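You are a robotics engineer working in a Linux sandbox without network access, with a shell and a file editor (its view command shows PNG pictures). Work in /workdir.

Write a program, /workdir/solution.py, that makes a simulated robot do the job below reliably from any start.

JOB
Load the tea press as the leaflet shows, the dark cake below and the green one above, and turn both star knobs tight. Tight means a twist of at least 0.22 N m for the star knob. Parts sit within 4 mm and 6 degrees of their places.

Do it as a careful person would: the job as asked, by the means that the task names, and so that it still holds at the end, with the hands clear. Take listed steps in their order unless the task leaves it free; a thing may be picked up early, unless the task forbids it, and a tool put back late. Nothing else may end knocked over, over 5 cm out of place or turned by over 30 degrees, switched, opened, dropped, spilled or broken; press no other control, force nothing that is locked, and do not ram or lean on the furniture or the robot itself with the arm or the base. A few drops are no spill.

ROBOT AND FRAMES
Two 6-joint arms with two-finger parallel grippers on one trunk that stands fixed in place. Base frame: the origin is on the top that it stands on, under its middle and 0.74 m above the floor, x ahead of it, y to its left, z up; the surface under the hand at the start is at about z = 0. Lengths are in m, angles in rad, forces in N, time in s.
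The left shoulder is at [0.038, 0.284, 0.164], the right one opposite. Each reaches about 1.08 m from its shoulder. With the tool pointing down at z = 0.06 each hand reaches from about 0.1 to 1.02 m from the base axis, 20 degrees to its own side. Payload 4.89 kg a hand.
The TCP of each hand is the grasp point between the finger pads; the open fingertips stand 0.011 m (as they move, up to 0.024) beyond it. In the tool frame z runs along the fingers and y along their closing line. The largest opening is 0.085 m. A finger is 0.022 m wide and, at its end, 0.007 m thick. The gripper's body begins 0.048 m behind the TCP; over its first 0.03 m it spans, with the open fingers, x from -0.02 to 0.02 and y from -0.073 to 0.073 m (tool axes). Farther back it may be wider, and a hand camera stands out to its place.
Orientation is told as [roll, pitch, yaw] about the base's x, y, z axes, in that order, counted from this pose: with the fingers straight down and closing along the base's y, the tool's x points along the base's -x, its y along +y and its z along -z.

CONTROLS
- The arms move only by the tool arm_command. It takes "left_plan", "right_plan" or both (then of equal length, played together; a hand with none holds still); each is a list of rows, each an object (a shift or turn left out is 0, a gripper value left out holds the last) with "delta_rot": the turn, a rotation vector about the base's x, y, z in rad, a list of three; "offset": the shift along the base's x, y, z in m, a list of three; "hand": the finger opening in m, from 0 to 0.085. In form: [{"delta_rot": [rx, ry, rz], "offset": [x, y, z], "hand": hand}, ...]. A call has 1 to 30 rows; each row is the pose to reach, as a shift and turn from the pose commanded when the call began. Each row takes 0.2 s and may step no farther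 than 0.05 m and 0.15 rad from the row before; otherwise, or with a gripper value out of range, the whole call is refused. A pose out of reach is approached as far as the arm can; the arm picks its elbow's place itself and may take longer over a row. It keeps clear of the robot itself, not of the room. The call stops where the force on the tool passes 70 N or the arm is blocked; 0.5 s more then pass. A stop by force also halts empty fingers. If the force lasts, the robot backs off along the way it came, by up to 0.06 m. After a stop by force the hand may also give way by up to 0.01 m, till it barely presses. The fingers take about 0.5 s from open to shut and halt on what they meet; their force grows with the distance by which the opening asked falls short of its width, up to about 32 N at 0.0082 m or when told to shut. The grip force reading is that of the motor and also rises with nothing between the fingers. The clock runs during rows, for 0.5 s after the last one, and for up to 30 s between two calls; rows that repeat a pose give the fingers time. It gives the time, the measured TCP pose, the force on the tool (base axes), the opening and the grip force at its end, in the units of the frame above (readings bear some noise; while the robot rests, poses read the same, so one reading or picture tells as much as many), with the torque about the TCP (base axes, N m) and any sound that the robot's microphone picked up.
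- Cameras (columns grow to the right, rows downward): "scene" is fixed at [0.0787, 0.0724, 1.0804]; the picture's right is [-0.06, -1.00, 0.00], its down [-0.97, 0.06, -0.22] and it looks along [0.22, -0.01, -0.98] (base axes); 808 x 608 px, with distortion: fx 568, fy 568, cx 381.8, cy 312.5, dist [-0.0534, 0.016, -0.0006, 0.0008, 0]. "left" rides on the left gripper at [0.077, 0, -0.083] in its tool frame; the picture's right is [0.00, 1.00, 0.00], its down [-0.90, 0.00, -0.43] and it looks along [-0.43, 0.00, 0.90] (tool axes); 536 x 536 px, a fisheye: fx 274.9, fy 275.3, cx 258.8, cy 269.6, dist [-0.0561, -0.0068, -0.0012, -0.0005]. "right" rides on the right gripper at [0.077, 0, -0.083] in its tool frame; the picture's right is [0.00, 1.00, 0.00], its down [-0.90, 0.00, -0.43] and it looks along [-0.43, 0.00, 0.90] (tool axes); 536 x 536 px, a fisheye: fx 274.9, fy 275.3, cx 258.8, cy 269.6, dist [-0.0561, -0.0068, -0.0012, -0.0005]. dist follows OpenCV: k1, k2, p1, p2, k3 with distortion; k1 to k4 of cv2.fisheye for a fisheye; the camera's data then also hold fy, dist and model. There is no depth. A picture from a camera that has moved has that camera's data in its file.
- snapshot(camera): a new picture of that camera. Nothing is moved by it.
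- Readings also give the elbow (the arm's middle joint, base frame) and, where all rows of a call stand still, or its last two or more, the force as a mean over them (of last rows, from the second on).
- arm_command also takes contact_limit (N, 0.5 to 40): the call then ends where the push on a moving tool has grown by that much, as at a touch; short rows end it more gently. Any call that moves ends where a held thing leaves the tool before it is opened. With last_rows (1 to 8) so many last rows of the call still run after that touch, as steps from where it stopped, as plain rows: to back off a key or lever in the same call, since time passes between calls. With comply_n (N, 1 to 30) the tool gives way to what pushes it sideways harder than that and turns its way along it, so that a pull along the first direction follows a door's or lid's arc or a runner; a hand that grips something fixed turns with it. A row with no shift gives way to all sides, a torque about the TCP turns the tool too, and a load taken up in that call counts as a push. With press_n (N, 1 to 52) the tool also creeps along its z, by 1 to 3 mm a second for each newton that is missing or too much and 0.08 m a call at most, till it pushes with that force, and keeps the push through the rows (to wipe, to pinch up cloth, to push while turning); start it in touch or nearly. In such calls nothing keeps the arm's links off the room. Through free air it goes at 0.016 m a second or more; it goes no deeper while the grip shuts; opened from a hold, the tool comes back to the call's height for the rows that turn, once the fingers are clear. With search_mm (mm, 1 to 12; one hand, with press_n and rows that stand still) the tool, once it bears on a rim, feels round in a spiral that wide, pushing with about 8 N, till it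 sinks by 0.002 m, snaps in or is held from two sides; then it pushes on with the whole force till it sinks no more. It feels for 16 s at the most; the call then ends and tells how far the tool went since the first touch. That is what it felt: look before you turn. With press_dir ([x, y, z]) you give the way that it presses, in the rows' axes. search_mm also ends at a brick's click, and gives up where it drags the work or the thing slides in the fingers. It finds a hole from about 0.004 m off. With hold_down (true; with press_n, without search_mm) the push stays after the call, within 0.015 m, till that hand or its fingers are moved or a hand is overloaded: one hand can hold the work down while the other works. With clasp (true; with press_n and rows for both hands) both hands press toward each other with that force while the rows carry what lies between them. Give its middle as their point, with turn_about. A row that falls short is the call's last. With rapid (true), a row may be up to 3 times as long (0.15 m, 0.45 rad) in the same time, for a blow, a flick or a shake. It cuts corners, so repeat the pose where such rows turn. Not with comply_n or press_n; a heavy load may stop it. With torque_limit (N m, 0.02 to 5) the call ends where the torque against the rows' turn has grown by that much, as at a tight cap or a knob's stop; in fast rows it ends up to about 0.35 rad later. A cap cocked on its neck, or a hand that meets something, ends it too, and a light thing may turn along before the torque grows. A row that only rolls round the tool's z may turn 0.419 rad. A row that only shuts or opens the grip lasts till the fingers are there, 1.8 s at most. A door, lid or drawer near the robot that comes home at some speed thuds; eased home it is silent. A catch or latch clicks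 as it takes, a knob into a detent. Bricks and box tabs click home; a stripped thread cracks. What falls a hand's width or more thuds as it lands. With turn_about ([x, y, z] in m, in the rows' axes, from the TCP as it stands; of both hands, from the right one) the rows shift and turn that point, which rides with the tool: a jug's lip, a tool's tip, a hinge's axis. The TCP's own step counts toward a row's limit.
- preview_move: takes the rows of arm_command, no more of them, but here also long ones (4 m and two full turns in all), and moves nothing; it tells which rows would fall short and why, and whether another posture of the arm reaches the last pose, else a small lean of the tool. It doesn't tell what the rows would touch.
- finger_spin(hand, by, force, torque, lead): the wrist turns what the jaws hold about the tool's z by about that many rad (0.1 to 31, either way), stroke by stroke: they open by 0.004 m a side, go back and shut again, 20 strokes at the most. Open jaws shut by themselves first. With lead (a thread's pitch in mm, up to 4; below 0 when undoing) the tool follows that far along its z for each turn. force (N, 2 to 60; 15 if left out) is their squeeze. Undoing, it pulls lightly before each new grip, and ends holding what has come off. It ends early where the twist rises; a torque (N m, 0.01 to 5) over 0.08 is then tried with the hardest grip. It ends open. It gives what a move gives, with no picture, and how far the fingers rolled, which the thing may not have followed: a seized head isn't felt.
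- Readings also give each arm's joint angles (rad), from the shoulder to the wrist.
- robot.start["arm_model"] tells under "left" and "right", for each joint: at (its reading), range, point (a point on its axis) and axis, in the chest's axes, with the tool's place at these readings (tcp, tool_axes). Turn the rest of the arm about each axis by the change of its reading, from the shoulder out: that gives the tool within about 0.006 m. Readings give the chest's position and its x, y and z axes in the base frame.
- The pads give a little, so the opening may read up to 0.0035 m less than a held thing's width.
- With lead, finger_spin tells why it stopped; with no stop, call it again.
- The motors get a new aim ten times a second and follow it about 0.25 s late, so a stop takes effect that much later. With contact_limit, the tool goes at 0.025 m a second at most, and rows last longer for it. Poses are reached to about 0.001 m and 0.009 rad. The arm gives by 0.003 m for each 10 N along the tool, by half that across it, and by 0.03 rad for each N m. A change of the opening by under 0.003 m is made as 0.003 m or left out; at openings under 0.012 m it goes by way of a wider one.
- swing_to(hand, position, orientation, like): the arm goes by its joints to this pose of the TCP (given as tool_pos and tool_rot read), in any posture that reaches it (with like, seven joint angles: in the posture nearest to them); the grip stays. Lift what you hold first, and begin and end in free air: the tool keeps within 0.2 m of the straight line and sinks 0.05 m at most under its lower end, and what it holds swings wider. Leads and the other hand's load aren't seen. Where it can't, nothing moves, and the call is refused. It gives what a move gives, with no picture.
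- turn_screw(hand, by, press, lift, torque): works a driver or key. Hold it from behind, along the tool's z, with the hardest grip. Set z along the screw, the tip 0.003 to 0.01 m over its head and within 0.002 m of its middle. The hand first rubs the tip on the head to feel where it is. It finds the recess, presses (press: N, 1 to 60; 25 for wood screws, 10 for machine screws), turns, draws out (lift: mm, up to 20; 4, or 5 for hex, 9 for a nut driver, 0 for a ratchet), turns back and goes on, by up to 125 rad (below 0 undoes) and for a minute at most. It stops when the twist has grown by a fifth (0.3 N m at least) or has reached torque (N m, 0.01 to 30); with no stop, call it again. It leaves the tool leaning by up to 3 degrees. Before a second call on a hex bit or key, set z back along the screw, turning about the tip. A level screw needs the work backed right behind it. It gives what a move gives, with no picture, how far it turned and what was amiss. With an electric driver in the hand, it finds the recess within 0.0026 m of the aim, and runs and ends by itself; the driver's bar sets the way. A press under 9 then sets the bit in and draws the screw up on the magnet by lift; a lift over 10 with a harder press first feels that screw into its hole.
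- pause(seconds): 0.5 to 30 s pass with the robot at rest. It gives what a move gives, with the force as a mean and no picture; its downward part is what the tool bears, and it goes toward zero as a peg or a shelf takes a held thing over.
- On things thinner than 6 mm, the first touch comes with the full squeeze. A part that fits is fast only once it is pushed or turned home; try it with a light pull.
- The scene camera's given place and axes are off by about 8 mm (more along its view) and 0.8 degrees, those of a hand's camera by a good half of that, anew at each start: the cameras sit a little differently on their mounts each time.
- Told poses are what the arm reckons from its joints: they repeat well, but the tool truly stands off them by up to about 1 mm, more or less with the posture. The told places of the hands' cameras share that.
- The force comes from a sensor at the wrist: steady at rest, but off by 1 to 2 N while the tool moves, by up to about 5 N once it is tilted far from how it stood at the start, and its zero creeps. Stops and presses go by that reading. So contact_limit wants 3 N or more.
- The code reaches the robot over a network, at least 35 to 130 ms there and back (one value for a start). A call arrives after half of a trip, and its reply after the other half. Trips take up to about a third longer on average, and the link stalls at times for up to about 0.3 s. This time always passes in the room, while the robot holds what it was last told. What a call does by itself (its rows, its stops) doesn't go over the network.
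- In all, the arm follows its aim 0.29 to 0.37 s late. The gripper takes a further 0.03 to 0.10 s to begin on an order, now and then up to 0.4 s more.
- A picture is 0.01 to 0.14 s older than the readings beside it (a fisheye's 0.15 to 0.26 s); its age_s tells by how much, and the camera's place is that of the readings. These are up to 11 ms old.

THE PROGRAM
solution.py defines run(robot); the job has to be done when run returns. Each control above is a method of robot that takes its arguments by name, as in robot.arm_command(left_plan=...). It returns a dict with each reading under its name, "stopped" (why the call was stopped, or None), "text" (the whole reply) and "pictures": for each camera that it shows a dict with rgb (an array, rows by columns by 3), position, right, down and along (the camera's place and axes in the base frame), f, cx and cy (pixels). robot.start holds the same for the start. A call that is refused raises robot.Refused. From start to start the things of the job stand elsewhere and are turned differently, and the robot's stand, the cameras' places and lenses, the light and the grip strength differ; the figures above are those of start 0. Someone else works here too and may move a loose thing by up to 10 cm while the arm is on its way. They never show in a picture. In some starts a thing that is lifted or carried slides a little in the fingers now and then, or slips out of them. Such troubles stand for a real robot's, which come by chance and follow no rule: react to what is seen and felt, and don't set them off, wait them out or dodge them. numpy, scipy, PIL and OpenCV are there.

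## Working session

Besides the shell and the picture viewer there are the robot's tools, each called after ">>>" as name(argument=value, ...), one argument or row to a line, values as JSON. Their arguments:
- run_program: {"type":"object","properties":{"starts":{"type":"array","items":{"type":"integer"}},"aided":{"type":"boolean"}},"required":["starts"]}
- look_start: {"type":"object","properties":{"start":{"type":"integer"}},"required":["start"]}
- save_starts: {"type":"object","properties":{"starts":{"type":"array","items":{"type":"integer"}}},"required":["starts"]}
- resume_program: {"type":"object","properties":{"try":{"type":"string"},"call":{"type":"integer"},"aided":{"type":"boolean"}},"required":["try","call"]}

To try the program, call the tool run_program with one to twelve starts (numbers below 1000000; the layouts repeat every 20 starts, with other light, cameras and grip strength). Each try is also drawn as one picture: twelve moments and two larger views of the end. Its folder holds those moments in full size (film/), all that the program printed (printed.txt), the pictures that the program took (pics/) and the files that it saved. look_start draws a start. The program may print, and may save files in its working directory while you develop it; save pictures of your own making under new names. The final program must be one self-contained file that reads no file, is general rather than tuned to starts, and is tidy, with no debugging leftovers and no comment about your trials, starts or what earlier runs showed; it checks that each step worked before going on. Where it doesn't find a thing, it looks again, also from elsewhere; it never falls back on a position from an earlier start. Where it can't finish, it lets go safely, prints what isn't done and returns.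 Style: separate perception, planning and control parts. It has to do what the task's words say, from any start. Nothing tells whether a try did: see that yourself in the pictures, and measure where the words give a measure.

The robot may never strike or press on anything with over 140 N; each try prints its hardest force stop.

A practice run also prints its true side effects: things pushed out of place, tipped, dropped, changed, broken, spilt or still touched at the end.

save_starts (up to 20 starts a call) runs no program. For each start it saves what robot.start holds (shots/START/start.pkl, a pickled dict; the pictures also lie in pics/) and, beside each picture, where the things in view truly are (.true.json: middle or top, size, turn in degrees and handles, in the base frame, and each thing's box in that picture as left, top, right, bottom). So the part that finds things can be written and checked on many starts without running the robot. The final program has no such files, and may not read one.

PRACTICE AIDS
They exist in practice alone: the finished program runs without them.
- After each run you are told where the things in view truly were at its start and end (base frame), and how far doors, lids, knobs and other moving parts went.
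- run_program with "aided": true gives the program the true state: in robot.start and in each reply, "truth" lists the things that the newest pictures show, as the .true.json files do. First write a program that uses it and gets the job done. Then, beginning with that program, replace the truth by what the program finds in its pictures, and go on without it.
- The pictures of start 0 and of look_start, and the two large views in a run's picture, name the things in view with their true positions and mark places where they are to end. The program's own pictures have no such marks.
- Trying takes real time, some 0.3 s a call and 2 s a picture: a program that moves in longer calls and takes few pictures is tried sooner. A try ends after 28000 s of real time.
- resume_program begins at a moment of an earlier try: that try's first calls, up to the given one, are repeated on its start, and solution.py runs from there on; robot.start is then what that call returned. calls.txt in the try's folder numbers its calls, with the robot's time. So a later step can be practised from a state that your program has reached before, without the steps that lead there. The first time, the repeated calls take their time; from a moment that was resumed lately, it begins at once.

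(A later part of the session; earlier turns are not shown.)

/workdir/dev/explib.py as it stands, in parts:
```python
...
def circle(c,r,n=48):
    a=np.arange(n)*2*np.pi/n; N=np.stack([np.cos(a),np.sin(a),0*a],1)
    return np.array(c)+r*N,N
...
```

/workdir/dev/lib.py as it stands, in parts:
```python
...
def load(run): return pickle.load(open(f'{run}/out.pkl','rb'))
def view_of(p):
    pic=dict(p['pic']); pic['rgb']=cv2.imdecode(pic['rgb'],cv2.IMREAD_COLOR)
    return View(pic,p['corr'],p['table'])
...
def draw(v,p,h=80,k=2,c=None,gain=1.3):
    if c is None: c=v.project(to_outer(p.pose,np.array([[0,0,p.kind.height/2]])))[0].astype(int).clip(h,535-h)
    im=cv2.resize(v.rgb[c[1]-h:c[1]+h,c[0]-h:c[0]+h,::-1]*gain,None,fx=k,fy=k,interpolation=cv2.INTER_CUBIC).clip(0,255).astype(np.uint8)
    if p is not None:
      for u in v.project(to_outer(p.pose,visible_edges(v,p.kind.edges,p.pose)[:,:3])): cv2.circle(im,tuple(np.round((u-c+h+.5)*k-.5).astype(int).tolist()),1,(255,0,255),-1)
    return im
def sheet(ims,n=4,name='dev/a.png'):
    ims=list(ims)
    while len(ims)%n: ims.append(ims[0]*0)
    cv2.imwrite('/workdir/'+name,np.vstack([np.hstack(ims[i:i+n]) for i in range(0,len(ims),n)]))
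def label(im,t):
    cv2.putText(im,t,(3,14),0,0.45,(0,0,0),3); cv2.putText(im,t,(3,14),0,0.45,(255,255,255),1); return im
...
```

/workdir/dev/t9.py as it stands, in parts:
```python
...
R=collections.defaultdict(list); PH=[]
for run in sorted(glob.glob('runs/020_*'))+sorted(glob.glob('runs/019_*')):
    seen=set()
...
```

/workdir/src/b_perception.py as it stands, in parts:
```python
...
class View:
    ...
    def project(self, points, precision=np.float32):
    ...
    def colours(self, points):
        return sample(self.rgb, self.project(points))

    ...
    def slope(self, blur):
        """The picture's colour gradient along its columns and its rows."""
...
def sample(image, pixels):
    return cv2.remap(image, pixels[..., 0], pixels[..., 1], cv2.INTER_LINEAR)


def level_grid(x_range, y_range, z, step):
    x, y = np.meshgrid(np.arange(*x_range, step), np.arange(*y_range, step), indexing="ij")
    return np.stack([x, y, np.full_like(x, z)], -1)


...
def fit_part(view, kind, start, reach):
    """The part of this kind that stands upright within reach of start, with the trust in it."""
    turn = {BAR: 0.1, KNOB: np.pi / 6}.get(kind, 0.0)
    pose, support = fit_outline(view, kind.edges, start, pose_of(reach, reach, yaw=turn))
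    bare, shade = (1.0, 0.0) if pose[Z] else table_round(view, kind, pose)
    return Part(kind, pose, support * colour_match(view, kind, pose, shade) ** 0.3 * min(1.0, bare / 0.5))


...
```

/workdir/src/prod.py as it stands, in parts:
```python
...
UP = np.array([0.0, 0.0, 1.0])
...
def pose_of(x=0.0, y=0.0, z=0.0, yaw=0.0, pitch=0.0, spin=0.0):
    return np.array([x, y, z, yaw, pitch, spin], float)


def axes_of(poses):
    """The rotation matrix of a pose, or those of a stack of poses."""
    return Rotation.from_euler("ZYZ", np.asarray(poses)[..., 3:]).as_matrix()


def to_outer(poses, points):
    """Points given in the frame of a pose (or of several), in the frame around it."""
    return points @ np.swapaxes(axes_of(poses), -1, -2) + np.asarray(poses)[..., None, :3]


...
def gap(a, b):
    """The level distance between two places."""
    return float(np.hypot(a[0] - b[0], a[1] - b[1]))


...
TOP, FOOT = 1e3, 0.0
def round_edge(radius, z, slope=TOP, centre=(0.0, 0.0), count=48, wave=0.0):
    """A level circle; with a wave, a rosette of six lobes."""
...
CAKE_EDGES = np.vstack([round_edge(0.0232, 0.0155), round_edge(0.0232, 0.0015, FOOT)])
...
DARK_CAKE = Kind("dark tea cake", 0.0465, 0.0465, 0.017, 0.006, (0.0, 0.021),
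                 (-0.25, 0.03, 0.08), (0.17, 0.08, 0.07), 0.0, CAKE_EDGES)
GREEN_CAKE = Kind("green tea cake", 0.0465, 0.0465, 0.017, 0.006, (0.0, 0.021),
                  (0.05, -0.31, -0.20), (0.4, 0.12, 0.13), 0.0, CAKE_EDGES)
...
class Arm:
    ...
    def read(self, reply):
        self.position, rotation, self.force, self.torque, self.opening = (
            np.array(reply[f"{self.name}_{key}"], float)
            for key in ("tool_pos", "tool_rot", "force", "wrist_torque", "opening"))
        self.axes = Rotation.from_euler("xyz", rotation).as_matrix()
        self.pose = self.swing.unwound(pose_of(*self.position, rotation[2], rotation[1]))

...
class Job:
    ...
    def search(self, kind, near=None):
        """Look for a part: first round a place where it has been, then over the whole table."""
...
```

>>> run_program(
  starts=[0,5,10,12,14,15,16,17,18,19],
  aided=true,
)

```text
start 0: the program ran to its end; ended at 407 s after 273 calls; force stops 0; side effects: none; picture: runs/021_start0/film.png
truly, at the start (base frame, m): mould ring middle [0.432, 0.061, 0.015], turned -159.0 degrees; dark tea cake middle [0.286, 0.331, 0.009], turned 177.0 degrees; plunger middle [0.426, 0.32, 0.012], turned -98.0 degrees; mould ring middle [0.283, -0.139, 0.015], turned 74.0 degrees; green tea cake middle [0.38, -0.145, 0.009], turned 70.0 degrees; plunger middle [0.17, -0.243, 0.012], turned 97.0 degrees; pressure cap middle [0.181, 0.211, 0.011], turned -104.0 degrees; yoke bar middle [0.18, 0.057, 0.009], turned -87.0 degrees; star knob middle [0.334, -0.355, 0.012], turned 138.0 degrees; star knob middle [0.09, 0.037, 0.012], turned 130.0 degrees; leaflet middle [0.613, 0.154, 0.133], turned -83.0 degrees
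truly, at the end (base frame, m): mould ring middle [0.315, 0.051, 0.031], turned 156.0 degrees; plunger middle [0.315, 0.052, 0.053], turned -99.0 degrees; mould ring middle [0.315, 0.051, 0.072], turned 88.0 degrees; plunger middle [0.315, 0.05, 0.094], turned 93.0 degrees; pressure cap middle [0.314, 0.051, 0.111], turned -99.0 degrees; yoke bar middle [0.232, 0.054, 0.009], turned -90.0 degrees; star knob middle [0.334, -0.355, 0.012], turned 138.0 degrees; star knob middle [0.09, 0.037, 0.012], turned 130.0 degrees
Not done: the yoke bar is out of reach

start 5: the program ran to its end; ended at 200 s after 118 calls; force stops 0; side effects: none; picture: runs/021_start5/film.png
truly, at the start (base frame, m): mould ring middle [0.199, 0.231, 0.015], turned 38.0 degrees; dark tea cake middle [0.397, 0.398, 0.009], turned -83.0 degrees; plunger middle [0.069, 0.166, 0.012], turned 94.0 degrees; mould ring middle [0.362, -0.127, 0.015], turned 74.0 degrees; green tea cake middle [0.422, -0.03, 0.009], turned 85.0 degrees; plunger middle [0.156, -0.053, 0.012], turned -4.0 degrees; pressure cap middle [0.27, 0.439, 0.011], turned 28.0 degrees; yoke bar middle [0.415, 0.253, 0.009], turned 131.0 degrees; star knob middle [0.171, 0.039, 0.012], turned 29.0 degrees; star knob middle [0.443, -0.301, 0.012], turned -158.0 degrees; leaflet middle [0.603, 0.053, 0.133], turned -90.0 degrees
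truly, at the end (base frame, m): mould ring middle [0.315, 0.1, 0.031], turned 68.0 degrees; dark tea cake middle [0.424, 0.289, 0.018], turned -49.0 degrees; plunger middle [0.069, 0.166, 0.012], turned 94.0 degrees; mould ring middle [0.362, -0.127, 0.015], turned 74.0 degrees; green tea cake middle [0.422, -0.03, 0.009], turned 85.0 degrees; plunger middle [0.156, -0.053, 0.012], turned -4.0 degrees; pressure cap middle [0.27, 0.439, 0.011], turned 28.0 degrees; yoke bar middle [0.414, 0.252, 0.009], turned 131.0 degrees; star knob middle [0.171, 0.039, 0.012], turned 29.0 degrees; star knob middle [0.443, -0.301, 0.012], turned -158.0 degrees; leaflet middle [0.603, 0.053, 0.133], turned -90.0 degrees
Traceback (most recent call last):
  File "solution.py", line 1482, in run
    try: _run(_Spy(robot))
         ~~~~^^^^^^^^^^^^^
  File "solution.py", line 1402, in run
    job.persist(job.load, layer)
    ~~~~~~~~~~~^^^^^^^^^^^^^^^^^
  File "solution.py", line 1225, in persist
    self.free_hand()
    ~~~~~~~~~~~~~~^^
  File "solution.py", line 1531, in _free2
    raise _Stop()
<run_path>._Stop

start 10: the program ran to its end; ended at 462 s after 294 calls; force stops 0; side effects: none; picture: runs/021_start10/film.png
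truly, at the start (base frame, m): mould ring middle [0.41, 0.332, 0.015], turned 151.0 degrees; dark tea cake middle [0.116, 0.129, 0.009], turned -147.0 degrees; plunger middle [0.297, 0.328, 0.012], turned 170.0 degrees; mould ring middle [0.114, -0.121, 0.015], turned 15.0 degrees; green tea cake middle [0.402, -0.227, 0.009], turned -67.0 degrees; plunger middle [0.413, -0.135, 0.012], turned 107.0 degrees; pressure cap middle [0.486, 0.024, 0.011], turned 85.0 degrees; yoke bar middle [0.31, -0.16, 0.009], turned 74.0 degrees; star knob middle [0.396, -0.364, 0.012], turned -102.0 degrees; star knob middle [0.151, -0.031, 0.012], turned -21.0 degrees; leaflet middle [0.656, -0.069, 0.133], turned -88.0 degrees
truly, at the end (base frame, m): mould ring middle [0.364, 0.051, 0.031], turned 137.0 degrees; plunger middle [0.364, 0.051, 0.094], turned 169.0 degrees; mould ring middle [0.363, 0.051, 0.072], turned 3.0 degrees; plunger middle [0.364, 0.051, 0.053], turned 106.0 degrees; pressure cap middle [0.364, 0.05, 0.111], turned 82.0 degrees; yoke bar middle [0.366, 0.05, 0.131], turned 90.0 degrees; star knob middle [0.516, -0.025, 0.016], turned 150.0 degrees; star knob middle [0.365, -0.015, 0.16], turned -162.0 degrees; leaflet middle [0.656, -0.069, 0.133], turned -88.0 degrees
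 (most recent call last):
  File "solution.py", line 1482, in run
    try: _run(_Spy(robot))
         ~~~~^^^^^^^^^^^^^
  File "solution.py", line 1404, in run
    job.persist(job.start_knob, side)
    ~~~~~~~~~~~^^^^^^^^^^^^^^^^^^^^^^
  File "solution.py", line 1225, in persist
    self.free_hand()
    ~~~~~~~~~~~~~~^^
  File "solution.py", line 1531, in _free2
    raise _Stop()
<run_path>._Stop

start 12: the program ran to its end; ended at 369 s after 249 calls; force stops 0; side effects: none; picture: runs/021_start12/film.png
truly, at the start (base frame, m): mould ring middle [0.42, 0.13, 0.015], turned 168.0 degrees; dark tea cake middle [0.408, 0.345, 0.009], turned -46.0 degrees; plunger middle [0.097, 0.111, 0.012], turned -23.0 degrees; mould ring middle [0.248, -0.361, 0.015], turned 123.0 degrees; green tea cake middle [0.438, 0.03, 0.009], turned -102.0 degrees; plunger middle [0.344, -0.303, 0.012], turned 84.0 degrees; pressure cap middle [0.282, 0.221, 0.011], turned -51.0 degrees; yoke bar middle [0.15, -0.058, 0.009], turned 127.0 degrees; star knob middle [0.354, -0.211, 0.012], turned 48.0 degrees; star knob middle [0.443, -0.409, 0.012], turned -169.0 degrees; leaflet middle [0.633, -0.109, 0.133], turned -83.0 degrees
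truly, at the end (base frame, m): mould ring middle [0.316, 0.0, 0.031], turned 153.0 degrees; plunger middle [0.316, 0.0, 0.053], turned -9.0 degrees; mould ring middle [0.316, 0.001, 0.072], turned 138.0 degrees; green tea cake middle [0.316, 0.0, 0.073], turned -101.0 degrees; plunger middle [0.47, -0.046, 0.012], turned 120.0 degrees; pressure cap middle [0.282, 0.221, 0.011], turned -51.0 degrees; yoke bar middle [0.15, -0.058, 0.009], turned 127.0 degrees; star knob middle [0.354, -0.211, 0.012], turned 48.0 degrees; star knob middle [0.443, -0.409, 0.012], turned -169.0 degrees; leaflet middle [0.633, -0.109, 0.133], turned -83.0 degrees
Traceback (most recent call last):
  File "solution.py", line 1482, in run
    try: _run(_Spy(robot))
         ~~~~^^^^^^^^^^^^^
  File "solution.py", line 1402, in run
    job.persist(job.load, layer)
    ~~~~~~~~~~~^^^^^^^^^^^^^^^^^
  File "solution.py", line 1225, in persist
    self.free_hand()
    ~~~~~~~~~~~~~~^^
  File "solution.py", line 1531, in _free2
    raise _Stop()
<run_path>._Stop

start 14: the program ran to its end; ended at 354 s after 235 calls; force stops 0; side effects: none; picture: runs/021_start14/film.png
truly, at the start (base frame, m): mould ring middle [0.151, 0.245, 0.015], turned 65.0 degrees; dark tea cake middle [0.48, 0.236, 0.009], turned 75.0 degrees; plunger middle [0.473, 0.441, 0.012], turned -155.0 degrees; mould ring middle [0.222, -0.021, 0.015], turned 137.0 degrees; green tea cake middle [0.374, -0.161, 0.009], turned -75.0 degrees; plunger middle [0.516, 0.01, 0.012], turned -27.0 degrees; pressure cap middle [0.339, 0.297, 0.011], turned -34.0 degrees; yoke bar middle [0.189, 0.089, 0.009], turned -24.0 degrees; star knob middle [0.345, -0.352, 0.012], turned 73.0 degrees; star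 knob middle [0.14, -0.059, 0.012], turned 6.0 degrees; leaflet middle [0.709, 0.113, 0.133], turned -90.0 degrees
truly, at the end (base frame, m): mould ring middle [0.365, 0.05, 0.031], turned 137.0 degrees; star knob middle [0.345, -0.352, 0.012], turned 73.0 degrees; star knob middle [0.028, 0.071, 0.012], turned 28.0 degrees; leaflet middle [0.709, 0.113, 0.133], turned -90.0 degrees
 (most recent call last):
  File "solution.py", line 1482, in run
    try: _run(_Spy(robot))
         ~~~~^^^^^^^^^^^^^
  File "solution.py", line 1404, in run
    job.persist(job.start_knob, side)
    ~~~~~~~~~~~^^^^^^^^^^^^^^^^^^^^^^
  File "solution.py", line 1225, in persist
    self.free_hand()
    ~~~~~~~~~~~~~~^^
  File "solution.py", line 1531, in _free2
    raise _Stop()
<run_path>._Stop

start 15: the program ran to its end; ended at 239 s after 167 calls; force stops 0; side effects: none; picture: runs/021_start15/film.png
truly, at the start (base frame, m): mould ring middle [0.125, 0.121, 0.015], turned -19.0 degrees; dark tea cake middle [0.099, 0.034, 0.009], turned 101.0 degrees; plunger middle [0.376, -0.115, 0.012], turned 6.0 degrees; mould ring middle [0.22, -0.314, 0.015], turned -106.0 degrees; green tea cake middle [0.317, -0.264, 0.009], turned 56.0 degrees; plunger middle [0.285, -0.153, 0.012], turned 61.0 degrees; pressure cap middle [0.512, 0.277, 0.011], turned -72.0 degrees; yoke bar middle [0.392, 0.093, 0.009], turned 119.0 degrees; star knob middle [0.148, -0.077, 0.012], turned -158.0 degrees; star knob middle [0.319, -0.441, 0.012], turned -86.0 degrees; leaflet middle [0.587, -0.093, 0.133], turned -86.0 degrees
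truly, at the end (base frame, m): mould ring middle [0.264, 0.0, 0.031], turned -51.0 degrees; dark tea cake middle [0.264, 0.0, 0.033], turned 76.0 degrees; plunger middle [0.376, -0.115, 0.012], turned 6.0 degrees; mould ring middle [0.22, -0.314, 0.015], turned -106.0 degrees; green tea cake middle [0.317, -0.264, 0.009], turned 56.0 degrees; plunger middle [0.376, -0.019, 0.012], turned -165.0 degrees; pressure cap middle [0.512, 0.277, 0.011], turned -72.0 degrees; yoke bar middle [0.393, 0.093, 0.009], turned 120.0 degrees; star knob middle [0.148, -0.077, 0.012], turned -158.0 degrees; star knob middle [0.319, -0.441, 0.012], turned -86.0 degrees; leaflet middle [0.587, -0.093, 0.133], turned -86.0 degrees
Traceback (most recent call last):
  File "solution.py", line 1482, in run
    try: _run(_Spy(robot))
         ~~~~^^^^^^^^^^^^^
  File "solution.py", line 1402, in run
    job.persist(job.load, layer)
    ~~~~~~~~~~~^^^^^^^^^^^^^^^^^
  File "solution.py", line 1225, in persist
    self.free_hand()
    ~~~~~~~~~~~~~~^^
  File "solution.py", line 1531, in _free2
    raise _Stop()
<run_path>._Stop

start 16: the program ran to its end; ended at 163 s after 99 calls; force stops 0; side effects: none; picture: runs/021_start16/film.png
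truly, at the start (base frame, m): mould ring middle [0.216, 0.297, 0.015], turned -93.0 degrees; dark tea cake middle [0.225, 0.154, 0.009], turned 18.0 degrees; plunger middle [0.481, 0.21, 0.012], turned -127.0 degrees; mould ring middle [0.411, -0.006, 0.015], turned 6.0 degrees; green tea cake middle [0.116, -0.083, 0.009], turned 18.0 degrees; plunger middle [0.319, 0.176, 0.012], turned 30.0 degrees; pressure cap middle [0.376, 0.329, 0.011], turned -40.0 degrees; yoke bar middle [0.207, -0.031, 0.009], turned -75.0 degrees; star knob middle [0.334, -0.191, 0.012], turned 8.0 degrees; star knob middle [0.293, -0.289, 0.012], turned 62.0 degrees; leaflet middle [0.609, -0.116, 0.133], turned -103.0 degrees
truly, at the end (base frame, m): mould ring middle [0.216, 0.297, 0.015], turned -93.0 degrees; dark tea cake middle [0.225, 0.154, 0.009], turned 18.0 degrees; plunger middle [0.481, 0.21, 0.012], turned -127.0 degrees; mould ring middle [0.52, 0.026, 0.029], turned -171.0 degrees; green tea cake middle [0.116, -0.083, 0.009], turned 18.0 degrees; plunger middle [0.319, 0.176, 0.012], turned 30.0 degrees; pressure cap middle [0.376, 0.329, 0.011], turned -40.0 degrees; yoke bar middle [0.207, -0.031, 0.009], turned -75.0 degrees; star knob middle [0.334, -0.191, 0.012], turned 8.0 degrees; star knob middle [0.293, -0.289, 0.012], turned 62.0 degrees; leaflet middle [0.61, -0.116, 0.133], turned -104.0 degrees
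Traceback (most recent call last):
  File "solution.py", line 1482, in run
    try: _run(_Spy(robot))
         ~~~~^^^^^^^^^^^^^
  File "solution.py", line 1402, in run
    job.persist(job.load, layer)
    ~~~~~~~~~~~^^^^^^^^^^^^^^^^^
  File "solution.py", line 1225, in persist
    self.free_hand()
    ~~~~~~~~~~~~~~^^
  File "solution.py", line 1531, in _free2
    raise _Stop()
<run_path>._Stop

start 17: the program ran to its end; ended at 299 s after 206 calls; force stops 0; side effects: none; picture: runs/021_start17/film.png
truly, at the start (base frame, m): mould ring middle [0.325, 0.265, 0.015], turned 13.0 degrees; dark tea cake middle [0.412, 0.361, 0.009], turned 143.0 degrees; plunger middle [0.174, 0.178, 0.012], turned -137.0 degrees; mould ring middle [0.274, -0.255, 0.015], turned 121.0 degrees; green tea cake middle [0.464, -0.282, 0.009], turned -36.0 degrees; plunger middle [0.458, -0.094, 0.012], turned -6.0 degrees; pressure cap middle [0.202, 0.039, 0.011], turned 157.0 degrees; yoke bar middle [0.464, 0.059, 0.009], turned -104.0 degrees; star knob middle [0.279, -0.053, 0.012], turned 41.0 degrees; star knob middle [0.455, -0.184, 0.012], turned 99.0 degrees; leaflet middle [0.66, 0.165, 0.133], turned -103.0 degrees
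truly, at the end (base frame, m): mould ring middle [0.366, 0.049, 0.031], turned -4.0 degrees; plunger middle [0.174, 0.178, 0.012], turned -137.0 degrees; mould ring middle [0.365, 0.049, 0.072], turned 150.0 degrees; green tea cake middle [0.366, 0.05, 0.073], turned -72.0 degrees; plunger middle [0.366, 0.049, 0.053], turned 38.0 degrees; pressure cap middle [0.202, 0.039, 0.011], turned 157.0 degrees; yoke bar middle [0.464, 0.059, 0.009], turned -104.0 degrees; star knob middle [0.279, -0.053, 0.012], turned 41.0 degrees; star knob middle [0.455, -0.184, 0.012], turned 99.0 degrees; leaflet middle [0.66, 0.165, 0.133], turned -103.0 degrees
Traceback (most recent call last):
  File "solution.py", line 1482, in run
    try: _run(_Spy(robot))
         ~~~~^^^^^^^^^^^^^
  File "solution.py", line 1402, in run
    job.persist(job.load, layer)
    ~~~~~~~~~~~^^^^^^^^^^^^^^^^^
  File "solution.py", line 1225, in persist
    self.free_hand()
    ~~~~~~~~~~~~~~^^
  File "solution.py", line 1531, in _free2
    raise _Stop()
<run_path>._Stop

start 18: the program ran to its end; ended at 420 s after 290 calls; force stops 0; side effects: none; picture: runs/021_start18/film.png
truly, at the start (base frame, m): mould ring middle [0.414, 0.306, 0.015], turned 155.0 degrees; dark tea cake middle [0.253, 0.167, 0.009], turned 113.0 degrees; plunger middle [0.313, -0.213, 0.012], turned 107.0 degrees; mould ring middle [0.195, -0.133, 0.015], turned 127.0 degrees; green tea cake middle [0.324, -0.32, 0.009], turned 71.0 degrees; plunger middle [0.456, -0.218, 0.012], turned -90.0 degrees; pressure cap middle [0.489, 0.185, 0.011], turned 114.0 degrees; yoke bar middle [0.148, 0.032, 0.009], turned -116.0 degrees; star knob middle [0.477, -0.132, 0.012], turned 43.0 degrees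; star knob middle [0.249, -0.397, 0.012], turned 99.0 degrees; leaflet middle [0.71, -0.079, 0.133], turned -91.0 degrees
truly, at the end (base frame, m): 
 (most recent call last):
  File "solution.py", line 1482, in run
    try: _run(_Spy(robot))
         ~~~~^^^^^^^^^^^^^
  File "solution.py", line 1404, in run
    job.persist(job.start_knob, side)
    ~~~~~~~~~~~^^^^^^^^^^^^^^^^^^^^^^
  File "solution.py", line 1225, in persist
    self.free_hand()
    ~~~~~~~~~~~~~~^^
  File "solution.py", line 1531, in _free2
    raise _Stop()
<run_path>._Stop

start 19: the program ran to its end; ended at 299 s after 199 calls; force stops 0; side effects: none; picture: runs/021_start19/film.png
truly, at the start (base frame, m): mould ring middle [0.296, 0.09, 0.015], turned 32.0 degrees; dark tea cake middle [0.232, 0.305, 0.009], turned 130.0 degrees; plunger middle [0.407, 0.147, 0.012], turned 68.0 degrees; mould ring middle [0.471, -0.242, 0.015], turned -111.0 degrees; green tea cake middle [0.273, -0.266, 0.009], turned 110.0 degrees; plunger middle [0.468, -0.036, 0.012], turned 93.0 degrees; pressure cap middle [0.43, 0.252, 0.011], turned -122.0 degrees; yoke bar middle [0.21, -0.028, 0.009], turned -92.0 degrees; star knob middle [0.49, -0.362, 0.012], turned 102.0 degrees; star knob middle [0.391, -0.361, 0.012], turned 116.0 degrees; leaflet middle [0.678, 0.033, 0.133], turned -81.0 degrees
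truly, at the end (base frame, m): mould ring middle [0.277, 0.008, 0.015], turned -54.0 degrees; plunger middle [0.407, 0.147, 0.012], turned 68.0 degrees; mould ring middle [0.366, -0.05, 0.031], turned -66.0 degrees; green tea cake middle [0.273, -0.266, 0.009], turned 110.0 degrees; plunger middle [0.367, -0.05, 0.053], turned 122.0 degrees; pressure cap middle [0.43, 0.252, 0.011], turned -122.0 degrees; yoke bar middle [0.188, -0.028, 0.009], turned -78.0 degrees; star knob middle [0.49, -0.362, 0.012], turned 102.0 degrees; star knob middle [0.391, -0.361, 0.012], turned 116.0 degrees; leaflet middle [0.678, 0.033, 0.133], turned -81.0 degrees
Traceback (most recent call last):
  File "solution.py", line 1482, in run
    try: _run(_Spy(robot))
         ~~~~^^^^^^^^^^^^^
  File "solution.py", line 1402, in run
    job.persist(job.load, layer)
    ~~~~~~~~~~~^^^^^^^^^^^^^^^^^
  File "solution.py", line 1225, in persist
    self.free_hand()
    ~~~~~~~~~~~~~~^^
  File "solution.py", line 1531, in _free2
    raise _Stop()
<run_path>._Stop
```

```bash
cd /workdir; grep -h "NOTE drop" runs/021_*/log.txt | sed 's/  */ /g; s/.*drop //'; echo; grep -h "calibrated" runs/021_*/log.txt | sed 's/  */ /g' | cut -c1-110 | head -6; python3 - <<'E'
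import re,glob,numpy as np
X=[];L=[]
for f in glob.glob('runs/021_*/log.txt'):
    for l in open(f):
        m=re.search(r'slide .*believed \[(.*?)\]',l)
        if m: X.append([float(x) for x in m[1].split()])
        if 'NOTE felt' in l or 'NOTE lower' in l or ('TROUBLE' in l and 'slipped' not in l) or 'close False' in l: print(f[9:16],re.sub(' +',' ',l)[:150].strip())
X=np.array(X);print(len(X),X.mean(0),X.std(0),np.abs(X).max(0))
E
grep -h preview runs/021_start0/log.txt | cut -c1-200 | head -3
```

```text
dark tea cake from [0.153 0.003 0.187] to [ 0.207 -0.017 0.009] 0
yoke bar from [0.009 0.063 0.215] to [0.003 0.083 0.009] 0
pressure cap from [-0. 0. 0.15] to [-0.001 0.002 0.111] 0
star knob from [-0.086 0.169 0.08 ] to [-0.084 0.194 0.012] 0
star knob from [-0.104 -0.075 0.172] to [-0.076 -0.15 0.016] 49
plunger from [-0.029 -0.009 0.23 ] to [-0.046 -0.155 0.012] 180
star knob from [-0.083 0.042 0.245] to [0.021 0.338 0.012] 180
plunger from [ 0. -0. 0.174] to [-0.02 -0.11 0.012] 180
mould ring from [-0.001 -0.048 0.17 ] to [ 0.026 -0.205 0.029] 90
mould ring from [-0.279 0.074 0.08 ] to [-0.302 0.089 0.015] 0
green tea cake from [-0. 0. 0.135] to None None
mould ring from [-0.082 0.171 0.08 ] to [-0.082 0.171 0.015] 0
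dark tea cake from [0.029 0.006 0.23 ] to [0.045 0.154 0.009] 0
star knob from [-0.068 -0.043 0.245] to [-0.082 -0.111 0.057] 0
mould ring from [ 0. -0. 0.155] to [0.058 0.089 0.015] 180
dark tea cake from [ 0.148 -0.075 0.159] to [ 0.19 -0.109 0.018] 32

[35 48] calibrated 8 [-0.0002 0.0001] [ 0.0023 -0.0013 -0.0006 -0.0012 0.0069 -0.0035] 0.2053 
[71 103] calibrated 8 [-0.0001 -0.0001] [-0.0024 0.0011 0.0005 -0.0101 0.0011 0.0065] 0.2028 
[35 48] calibrated 8 [-0. -0.] [-0. 0.0034 -0.0011 -0.0012 0.0093 -0.0033] 0.2036 
[71 106] calibrated 8 [-0.0002 0. ] [-0.0015 0.0021 -0.0018 -0.0036 0.0049 0.0029] 0.2051 
[35 48] calibrated 8 [-0.0001 -0. ] [-0.0003 -0.0007 -0.0013 -0.0068 -0.0056 -0.0065] 0.2053 
[71 104] calibrated 8 [-0.0002 0. ] [ 0.0012 0.0061 0.0037 -0.0031 -0.0059 0.0033] 0.2026 
start19 [98 156] close False [ 0.2724 -0.0412 0. 0. ] 0.74 0.0745
start19 [127 199] TROUBLE the right arm did not arrive (fell short) [ 0.2327 0.3049 0.2161 1.047 -0.003 0. ]
start12 [97 151] close False [0.4069 0.3472 0. 0. ] 0.58 0.0633
start12 [134 216] close False [0.2829 0.1102 0. 0. ] 0.7 0.0624
start0/ [101 150] close False [0.2869 0.3354 0. 0. ] 0.43 0.0624
start0/ [260 393] TROUBLE the yoke bar is out of reach [0.2513 0.1101 0.1995 1.597 0.009 0. ]
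start0/ [264 397] TROUBLE the yoke bar is out of reach [ 0.2004 -0. 0.2392 1.571 0.005 0. ]
start0/ [268 401] TROUBLE the yoke bar is out of reach [ 0.2004 -0. 0.2392 1.571 0.005 0. ]
start0/ [272 404] TROUBLE the yoke bar is out of reach [ 0.2004 -0. 0.2392 1.571 0.005 0. ]
46 [-0.42391304 -0.00217391 -0.00434783] [0.81405715 0.37270406 0.56412939] [2.  0.7 3. ]
```

```bash
cd /workdir; python3 - <<'E'
exec(open('/workdir/dev/lib.py').read())
ims=[]
for run,c in (('5',(0.424,0.289,0.018)),('10',(0.516,-0.025,0.016)),('12',(0.47,-0.046,0.012)),('16',(0.52,0.026,0.029)),('14',(0.028,0.071,0.012)),('19',(0.277,0.008,0.015))):
    P=[p for p in load('runs/021_start'+run)['pics'] if p['tag'].startswith('odd')]
    print(run,len(P))
    for p in P[:3]:
        v=view_of(p); ims.append(label(draw(v,None,h=50,k=2,c=v.project(np.array([c]))[0].astype(int).clip(50,485)),run))
sheet(ims,6)
E
```

```text
5 4
10 4
12 4
16 4
14 0
19 4
```

View /workdir/dev/a.png

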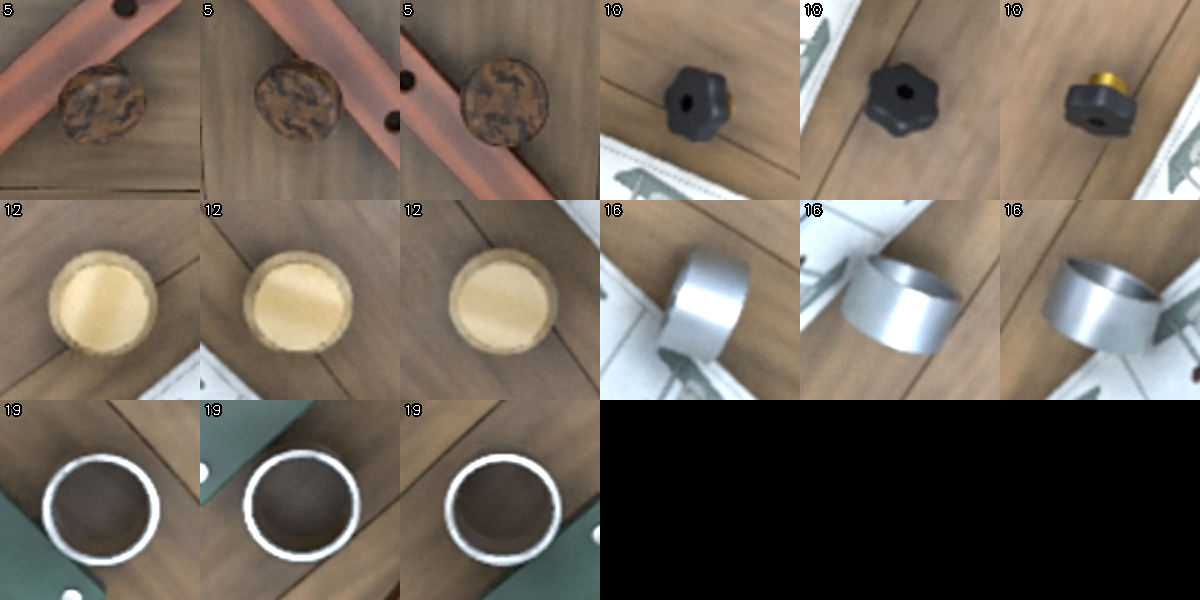

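```bash
cd /workdir; for s in 12 0; do sed -n '/== dark/,+5p' runs/021_start$s/log.txt | head -6 | sed 's/  */ /g' | cut -c1-120; done; grep -B5 "fell short" runs/021_start19/log.txt | sed 's/  */ /g' | cut -c1-140; python3 - <<'E'
exec(open('/workdir/dev/lib.py').read())
ims=[]
for run in sorted(glob.glob('runs/021_*')):
    P=[p for p in load(run)['pics'] if p['tag']=='dark tea cake' and p['who'][0]=='take']
    for p in P[:1]:
        v=view_of(p); c=[t['centre'] for t in p['truth'] if t['name']=='dark tea cake'][0]
        f=fit_part(v,DARK_CAKE,pose_of(c[0]+0.003,c[1]-0.003),0.012)
        print(run[-7:],((f.pose[:3]-c)*[1,1,0])@p['axes'][:,:2]*1e3,round(f.trust,2),end=' | ')
        ims.append(draw(v,f,h=50,k=2,gain=1.7))
sheet(ims,5)
E
```

```text
[87 137] == dark tea cake
[89 140] reach right [0.4089 0.3449 0.0281 1.0458 0. ]
[97 151] close False [0.4069 0.3472 0. 0. ] 0.58 0.0633
[99 157] reach right [ 0.2564 -0.3256 0.0265 1.3078 0.3 ]
[100 157] SEARCH dark tea cake [ 0.255 -0.3307 0. 0. 0. 0. ]
[100 157] plunger(0.344,-0.304) t0.96 e1 | plunger(0.097,0.112) t0.88 e1 | bar(0.150,-0.058) t0.80 e1 | green(0.437,0.03
[91 137] == dark tea cake
[93 141] reach right [0.2872 0.3348 0.0281 1.0476 0. ]
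[99 148] grasped -0.0045 0.597 
[101 150] close False [0.2869 0.3354 0. 0. ] 0.43 0.0624
[103 152] reach right [0.2869 0.3354 0.0281 1.056 0. ]
[108 157] grasped 0.0011 0.5821 
[116 186] reach right [0.2324 0.3049 0.0281 1.0468 0. ]
[117 186] ODD mould ring [0.28, -0.041, 0.023] 17
[123 194] grasped 0.0002 0.6618 
[124 196] close True [0.2325 0.3053 0. 0. ] 0.74 0.0467
[125 196] TROUBLE the dark tea cake slipped from the jaws [ 0.2326 0.3048 0.0801 1.047 -0.003 0. ] | true-believed [ -0.6 -0.1 -51.3] tilt 0
[127 199] TROUBLE the right arm did not arrive (fell short) [ 0.2327 0.3049 0.2161 1.047 -0.003 0. ] 
_start0 [4.3 1.1] 0.38 | start10 [-1.8 -0.2] 0.88 | start12 [1.4 2.2] 0.58 | start14 [ 0.8 -1.6] 0.73 | start15 [ 3.7 -0.3] 0.72 | start17 [0.9 0.5] 0.66 | start18 [ 0.3 -0.5] 0.78 | start19 [ 0.4 -0.6] 0.74 | _start5 [-1.3  0.4] 0.57 | 
```

View /workdir/dev/a.png

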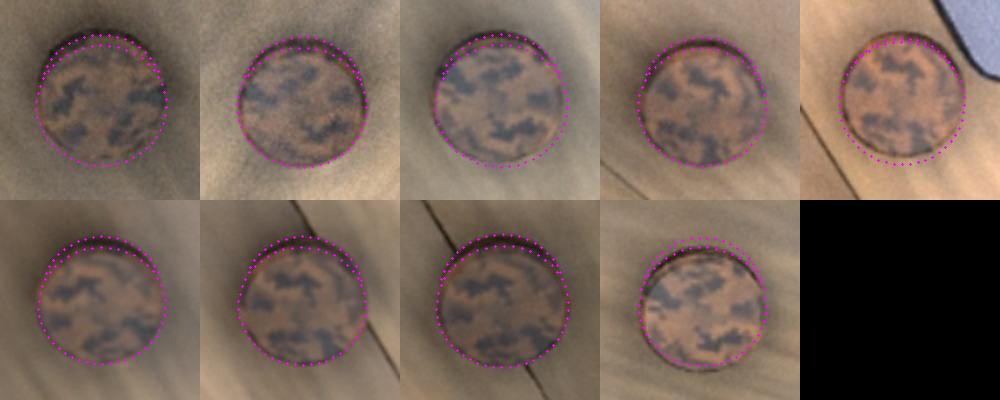

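```bash
cd /workdir; cat > dev/t10.py <<'E'
exec(open('/workdir/dev/lib.py').read())
import dataclasses
S={DARK_CAKE:[],GREEN_CAKE:[]}
for run in sorted(glob.glob('runs/021_*'))+sorted(glob.glob('runs/020_*')):
    seen=set()
    for p in load(run)['pics']:
        for k in S:
            if p['tag']==k.name and p['who'][0]=='take':
                T=[t['centre'] for t in p['truth'] if t['name']==k.name]
                if T and gap(T[0],p['pose'])<0.02 and k not in seen: seen.add(k); S[k].append((view_of(p),np.array(T[0]),p['axes'],run))
for k in S:
  for name,E in (('old',CAKE_EDGES),)+tuple((f'{r} {z} {ro}',np.vstack([round_edge(r,0.017),round_edge(ro,z),round_edge(ro,0.017-z,FOOT)])) for r,z,ro in((0.0212,0.015,0.0232),(0.0205,0.0145,0.0232),(0.020,0.0145,0.0232),(0.0205,0.015,0.0235)))+(('noin',np.vstack([round_edge(0.0207,0.017),round_edge(0.0232,0.0147,-1e3)*[1,1,1,-1,-1,1,0],round_edge(0.0232,0.002,FOOT)])),):
    kk=dataclasses.replace(k,edges=E); R=[]
    for v,c,ax,run in S[k]:
        f=fit_part(v,kk,pose_of(c[0]+0.003,c[1]-0.003),0.012); R.append(np.r_[((f.pose[:3]-c)*[1,1,0])@ax[:,:2]*1e3,f.trust])
    R=np.array(R); n=sum('021' in s[3] for s in S[k]); np.set_printoptions(precision=2)
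    print(k.name[:5],name.ljust(22),'021',R[:n].mean(0),R[:n].std(0),'020',R[n:].mean(0),R[n:].std(0))
E
python3 dev/t10.py
```

```text
dark  old                    021 [0.96 0.11 0.67] [1.91 1.02 0.14] 020 [-0.63 -0.4   0.65] [1.85 1.93 0.15]
dark  0.0212 0.015 0.0232    021 [-0.46  0.12  0.58] [1.99 3.27 0.16] 020 [-0.05 -0.03  0.57] [1.75 2.26 0.14]
dark  0.0205 0.0145 0.0232   021 [-0.57 -0.18  0.52] [2.99 3.02 0.14] 020 [-1.19  0.44  0.47] [2.5  1.98 0.1 ]
dark  0.02 0.0145 0.0232     021 [-1.39 -0.1   0.49] [3.03 3.76 0.1 ] 020 [-1.16  0.6   0.45] [2.08 2.19 0.1 ]
dark  0.0205 0.015 0.0235    021 [-0.49  0.63  0.57] [2.74 1.95 0.13] 020 [-0.09 -0.11  0.55] [1.63 2.49 0.17]
dark  noin                   021 [ 0.09 -0.08  0.57] [1.91 2.49 0.15] 020 [0.75 0.   0.51] [1.31 2.52 0.14]
green old                    021 [0.12 0.61 0.88] [0.78 0.72 0.06] 020 [0.26 0.12 0.8 ] [0.92 0.97 0.06]
green 0.0212 0.015 0.0232    021 [0.59 0.7  0.77] [0.98 0.65 0.06] 020 [ 0.65 -0.02  0.67] [0.94 0.93 0.06]
green 0.0205 0.0145 0.0232   021 [1.01 0.42 0.73] [0.91 0.92 0.04] 020 [0.19 0.36 0.63] [1.92 1.25 0.06]
green 0.02 0.0145 0.0232     021 [-0.    0.48  0.68] [1.76 1.14 0.08] 020 [1.2  0.24 0.59] [2.31 1.51 0.05]
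green 0.0205 0.015 0.0235    021 [0.66 0.34 0.75] [0.92 0.71 0.05] 020 [0.13 0.4  0.64] [1.55 0.92 0.07]
green noin                   021 [1.32 0.69 0.74] [1.03 0.84 0.04] 020 [0.49 0.36 0.63] [2.36 1.12 0.08]
```

```bash
cd /workdir; cat > dev/t11.py <<'E'
exec(open('/workdir/dev/t10.py').read().split('for k in S:\n  for')[0])
ims=[]
for k,sel in((DARK_CAKE,(0,2,4,5,8)),(GREEN_CAKE,(0,))):
  for i in sel:
    v,c,ax,run=S[k][i]
    g=level_grid((-.032,.032),(-.032,.032),0,0.0002)@ax.T+[c[0],c[1],0.017]
    im=(v.colours(g)[...,::-1]*1.8).clip(0,255).astype(np.uint8).copy()
    for r in (0.0232,): 
        for a in np.arange(24)*np.pi/12: cv2.circle(im,(int(160+r*5000*np.cos(a)),int(160+r*5000*np.sin(a))),1,(255,0,255),-1)
    ims.append(im)
sheet(ims,3)
E
python3 dev/t11.py
```

```text
(no output)
```

View /workdir/dev/a.png

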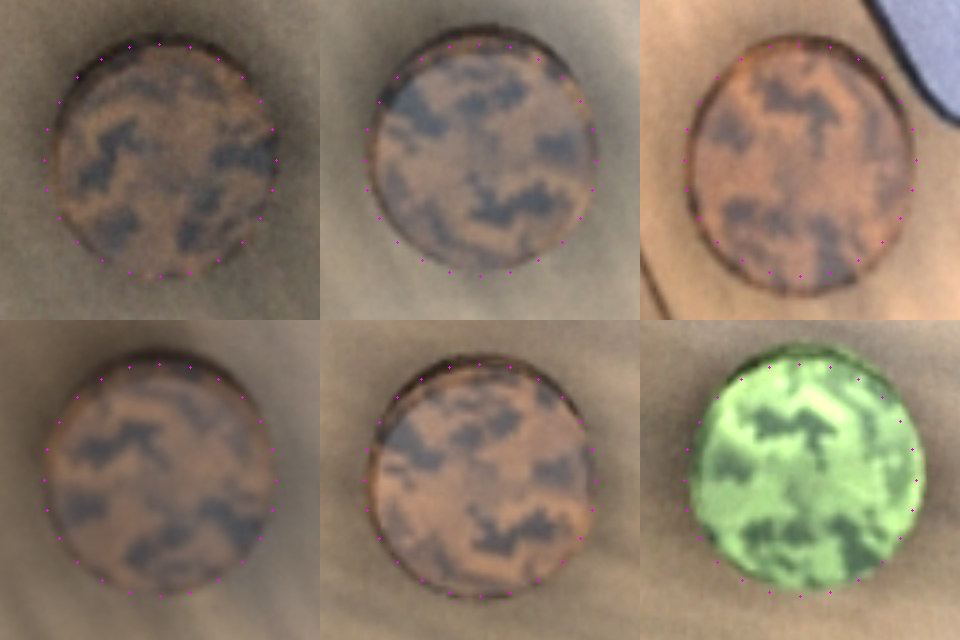

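```bash
cd /workdir; cat > dev/t12.py <<'E'
exec(open('/workdir/dev/t10.py').read().split('for k in S:\n  for')[0])
def outline_strength(view, edges, poses, blur):
    tangents = np.cross(UP, edges[:, 3:6]) @ np.swapaxes(axes_of(poses), -1, -2); points=to_outer(poses, edges[:, :3])
    pixels = view.project(points)
    along = view.project(points + 1e-3 * tangents) - pixels
    along /= np.linalg.norm(along, axis=-1, keepdims=True) + 1e-9
    by_column, by_row = (sample(slope, pixels) for slope in view.slope(blur))
    across = by_row * along[..., :1]-by_column * along[..., 1:]
    return np.maximum(np.sum(across*edges[:,7:]*100/view.table,-1),0)
k=DARK_CAKE
for r,z,w in((0.0228,0.015,(0,1.5,0)),(0.0228,0.015,(-1,2.5,-.5)),(0.0228,0.015,(-2,4,-1.5)),(0.0228,0.015,(-3,6,-3)),(0.0232,0.015,(-1,2.5,-.5)),(0.0232,0.014,(-2,4,-1.5))):
    far=round_edge(r,z,0)*[1,1,1,-1,-1,1,1]; near=round_edge(r,0.002,0)
    E=np.vstack([np.column_stack([far,np.tile(-np.array(w),(48,1))]),np.column_stack([near,np.tile(w,(48,1))])])
    kk=dataclasses.replace(k,edges=E); R=[]
    for v,c,ax,run in S[k]:
        f=fit_part(v,kk,pose_of(c[0]+0.003,c[1]-0.003),0.012); R.append(np.r_[((f.pose[:3]-c)*[1,1,0])@ax[:,:2]*1e3,f.trust])
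    R=np.array(R); n=sum('021' in s[3] for s in S[k]); np.set_printoptions(precision=2)
    print(r,z,str(w).ljust(16),'021',R[:n].mean(0),R[:n].std(0),'020',R[n:].mean(0),R[n:].std(0))
E
python3 dev/t12.py
```

```text
0.0228 0.015 (0, 1.5, 0)      021 [ 0.11 -0.51  0.65] [1.84 1.75 0.22] 020 [ 0.6  -1.29  0.67] [1.08 2.84 0.16]
0.0228 0.015 (-1, 2.5, -0.5)  021 [ 0.6  -0.42  0.69] [1.02 0.69 0.18] 020 [ 0.77 -0.44  0.65] [0.98 0.81 0.14]
0.0228 0.015 (-2, 4, -1.5)    021 [ 0.56 -0.26  0.71] [0.98 0.63 0.18] 020 [ 0.88 -0.33  0.59] [0.98 0.64 0.19]
0.0228 0.015 (-3, 6, -3)      021 [0.53 0.   0.62] [1.58 0.66 0.15] 020 [1.41 0.15 0.54] [1.24 0.92 0.12]
0.0232 0.015 (-1, 2.5, -0.5)  021 [ 0.63 -0.24  0.82] [1.   0.65 0.12] 020 [ 0.79 -0.25  0.75] [1.02 0.57 0.13]
0.0232 0.014 (-2, 4, -1.5)    021 [ 0.82 -0.24  0.77] [0.97 0.65 0.17] 020 [ 1.22 -0.2   0.64] [1.   0.53 0.2 ]
```

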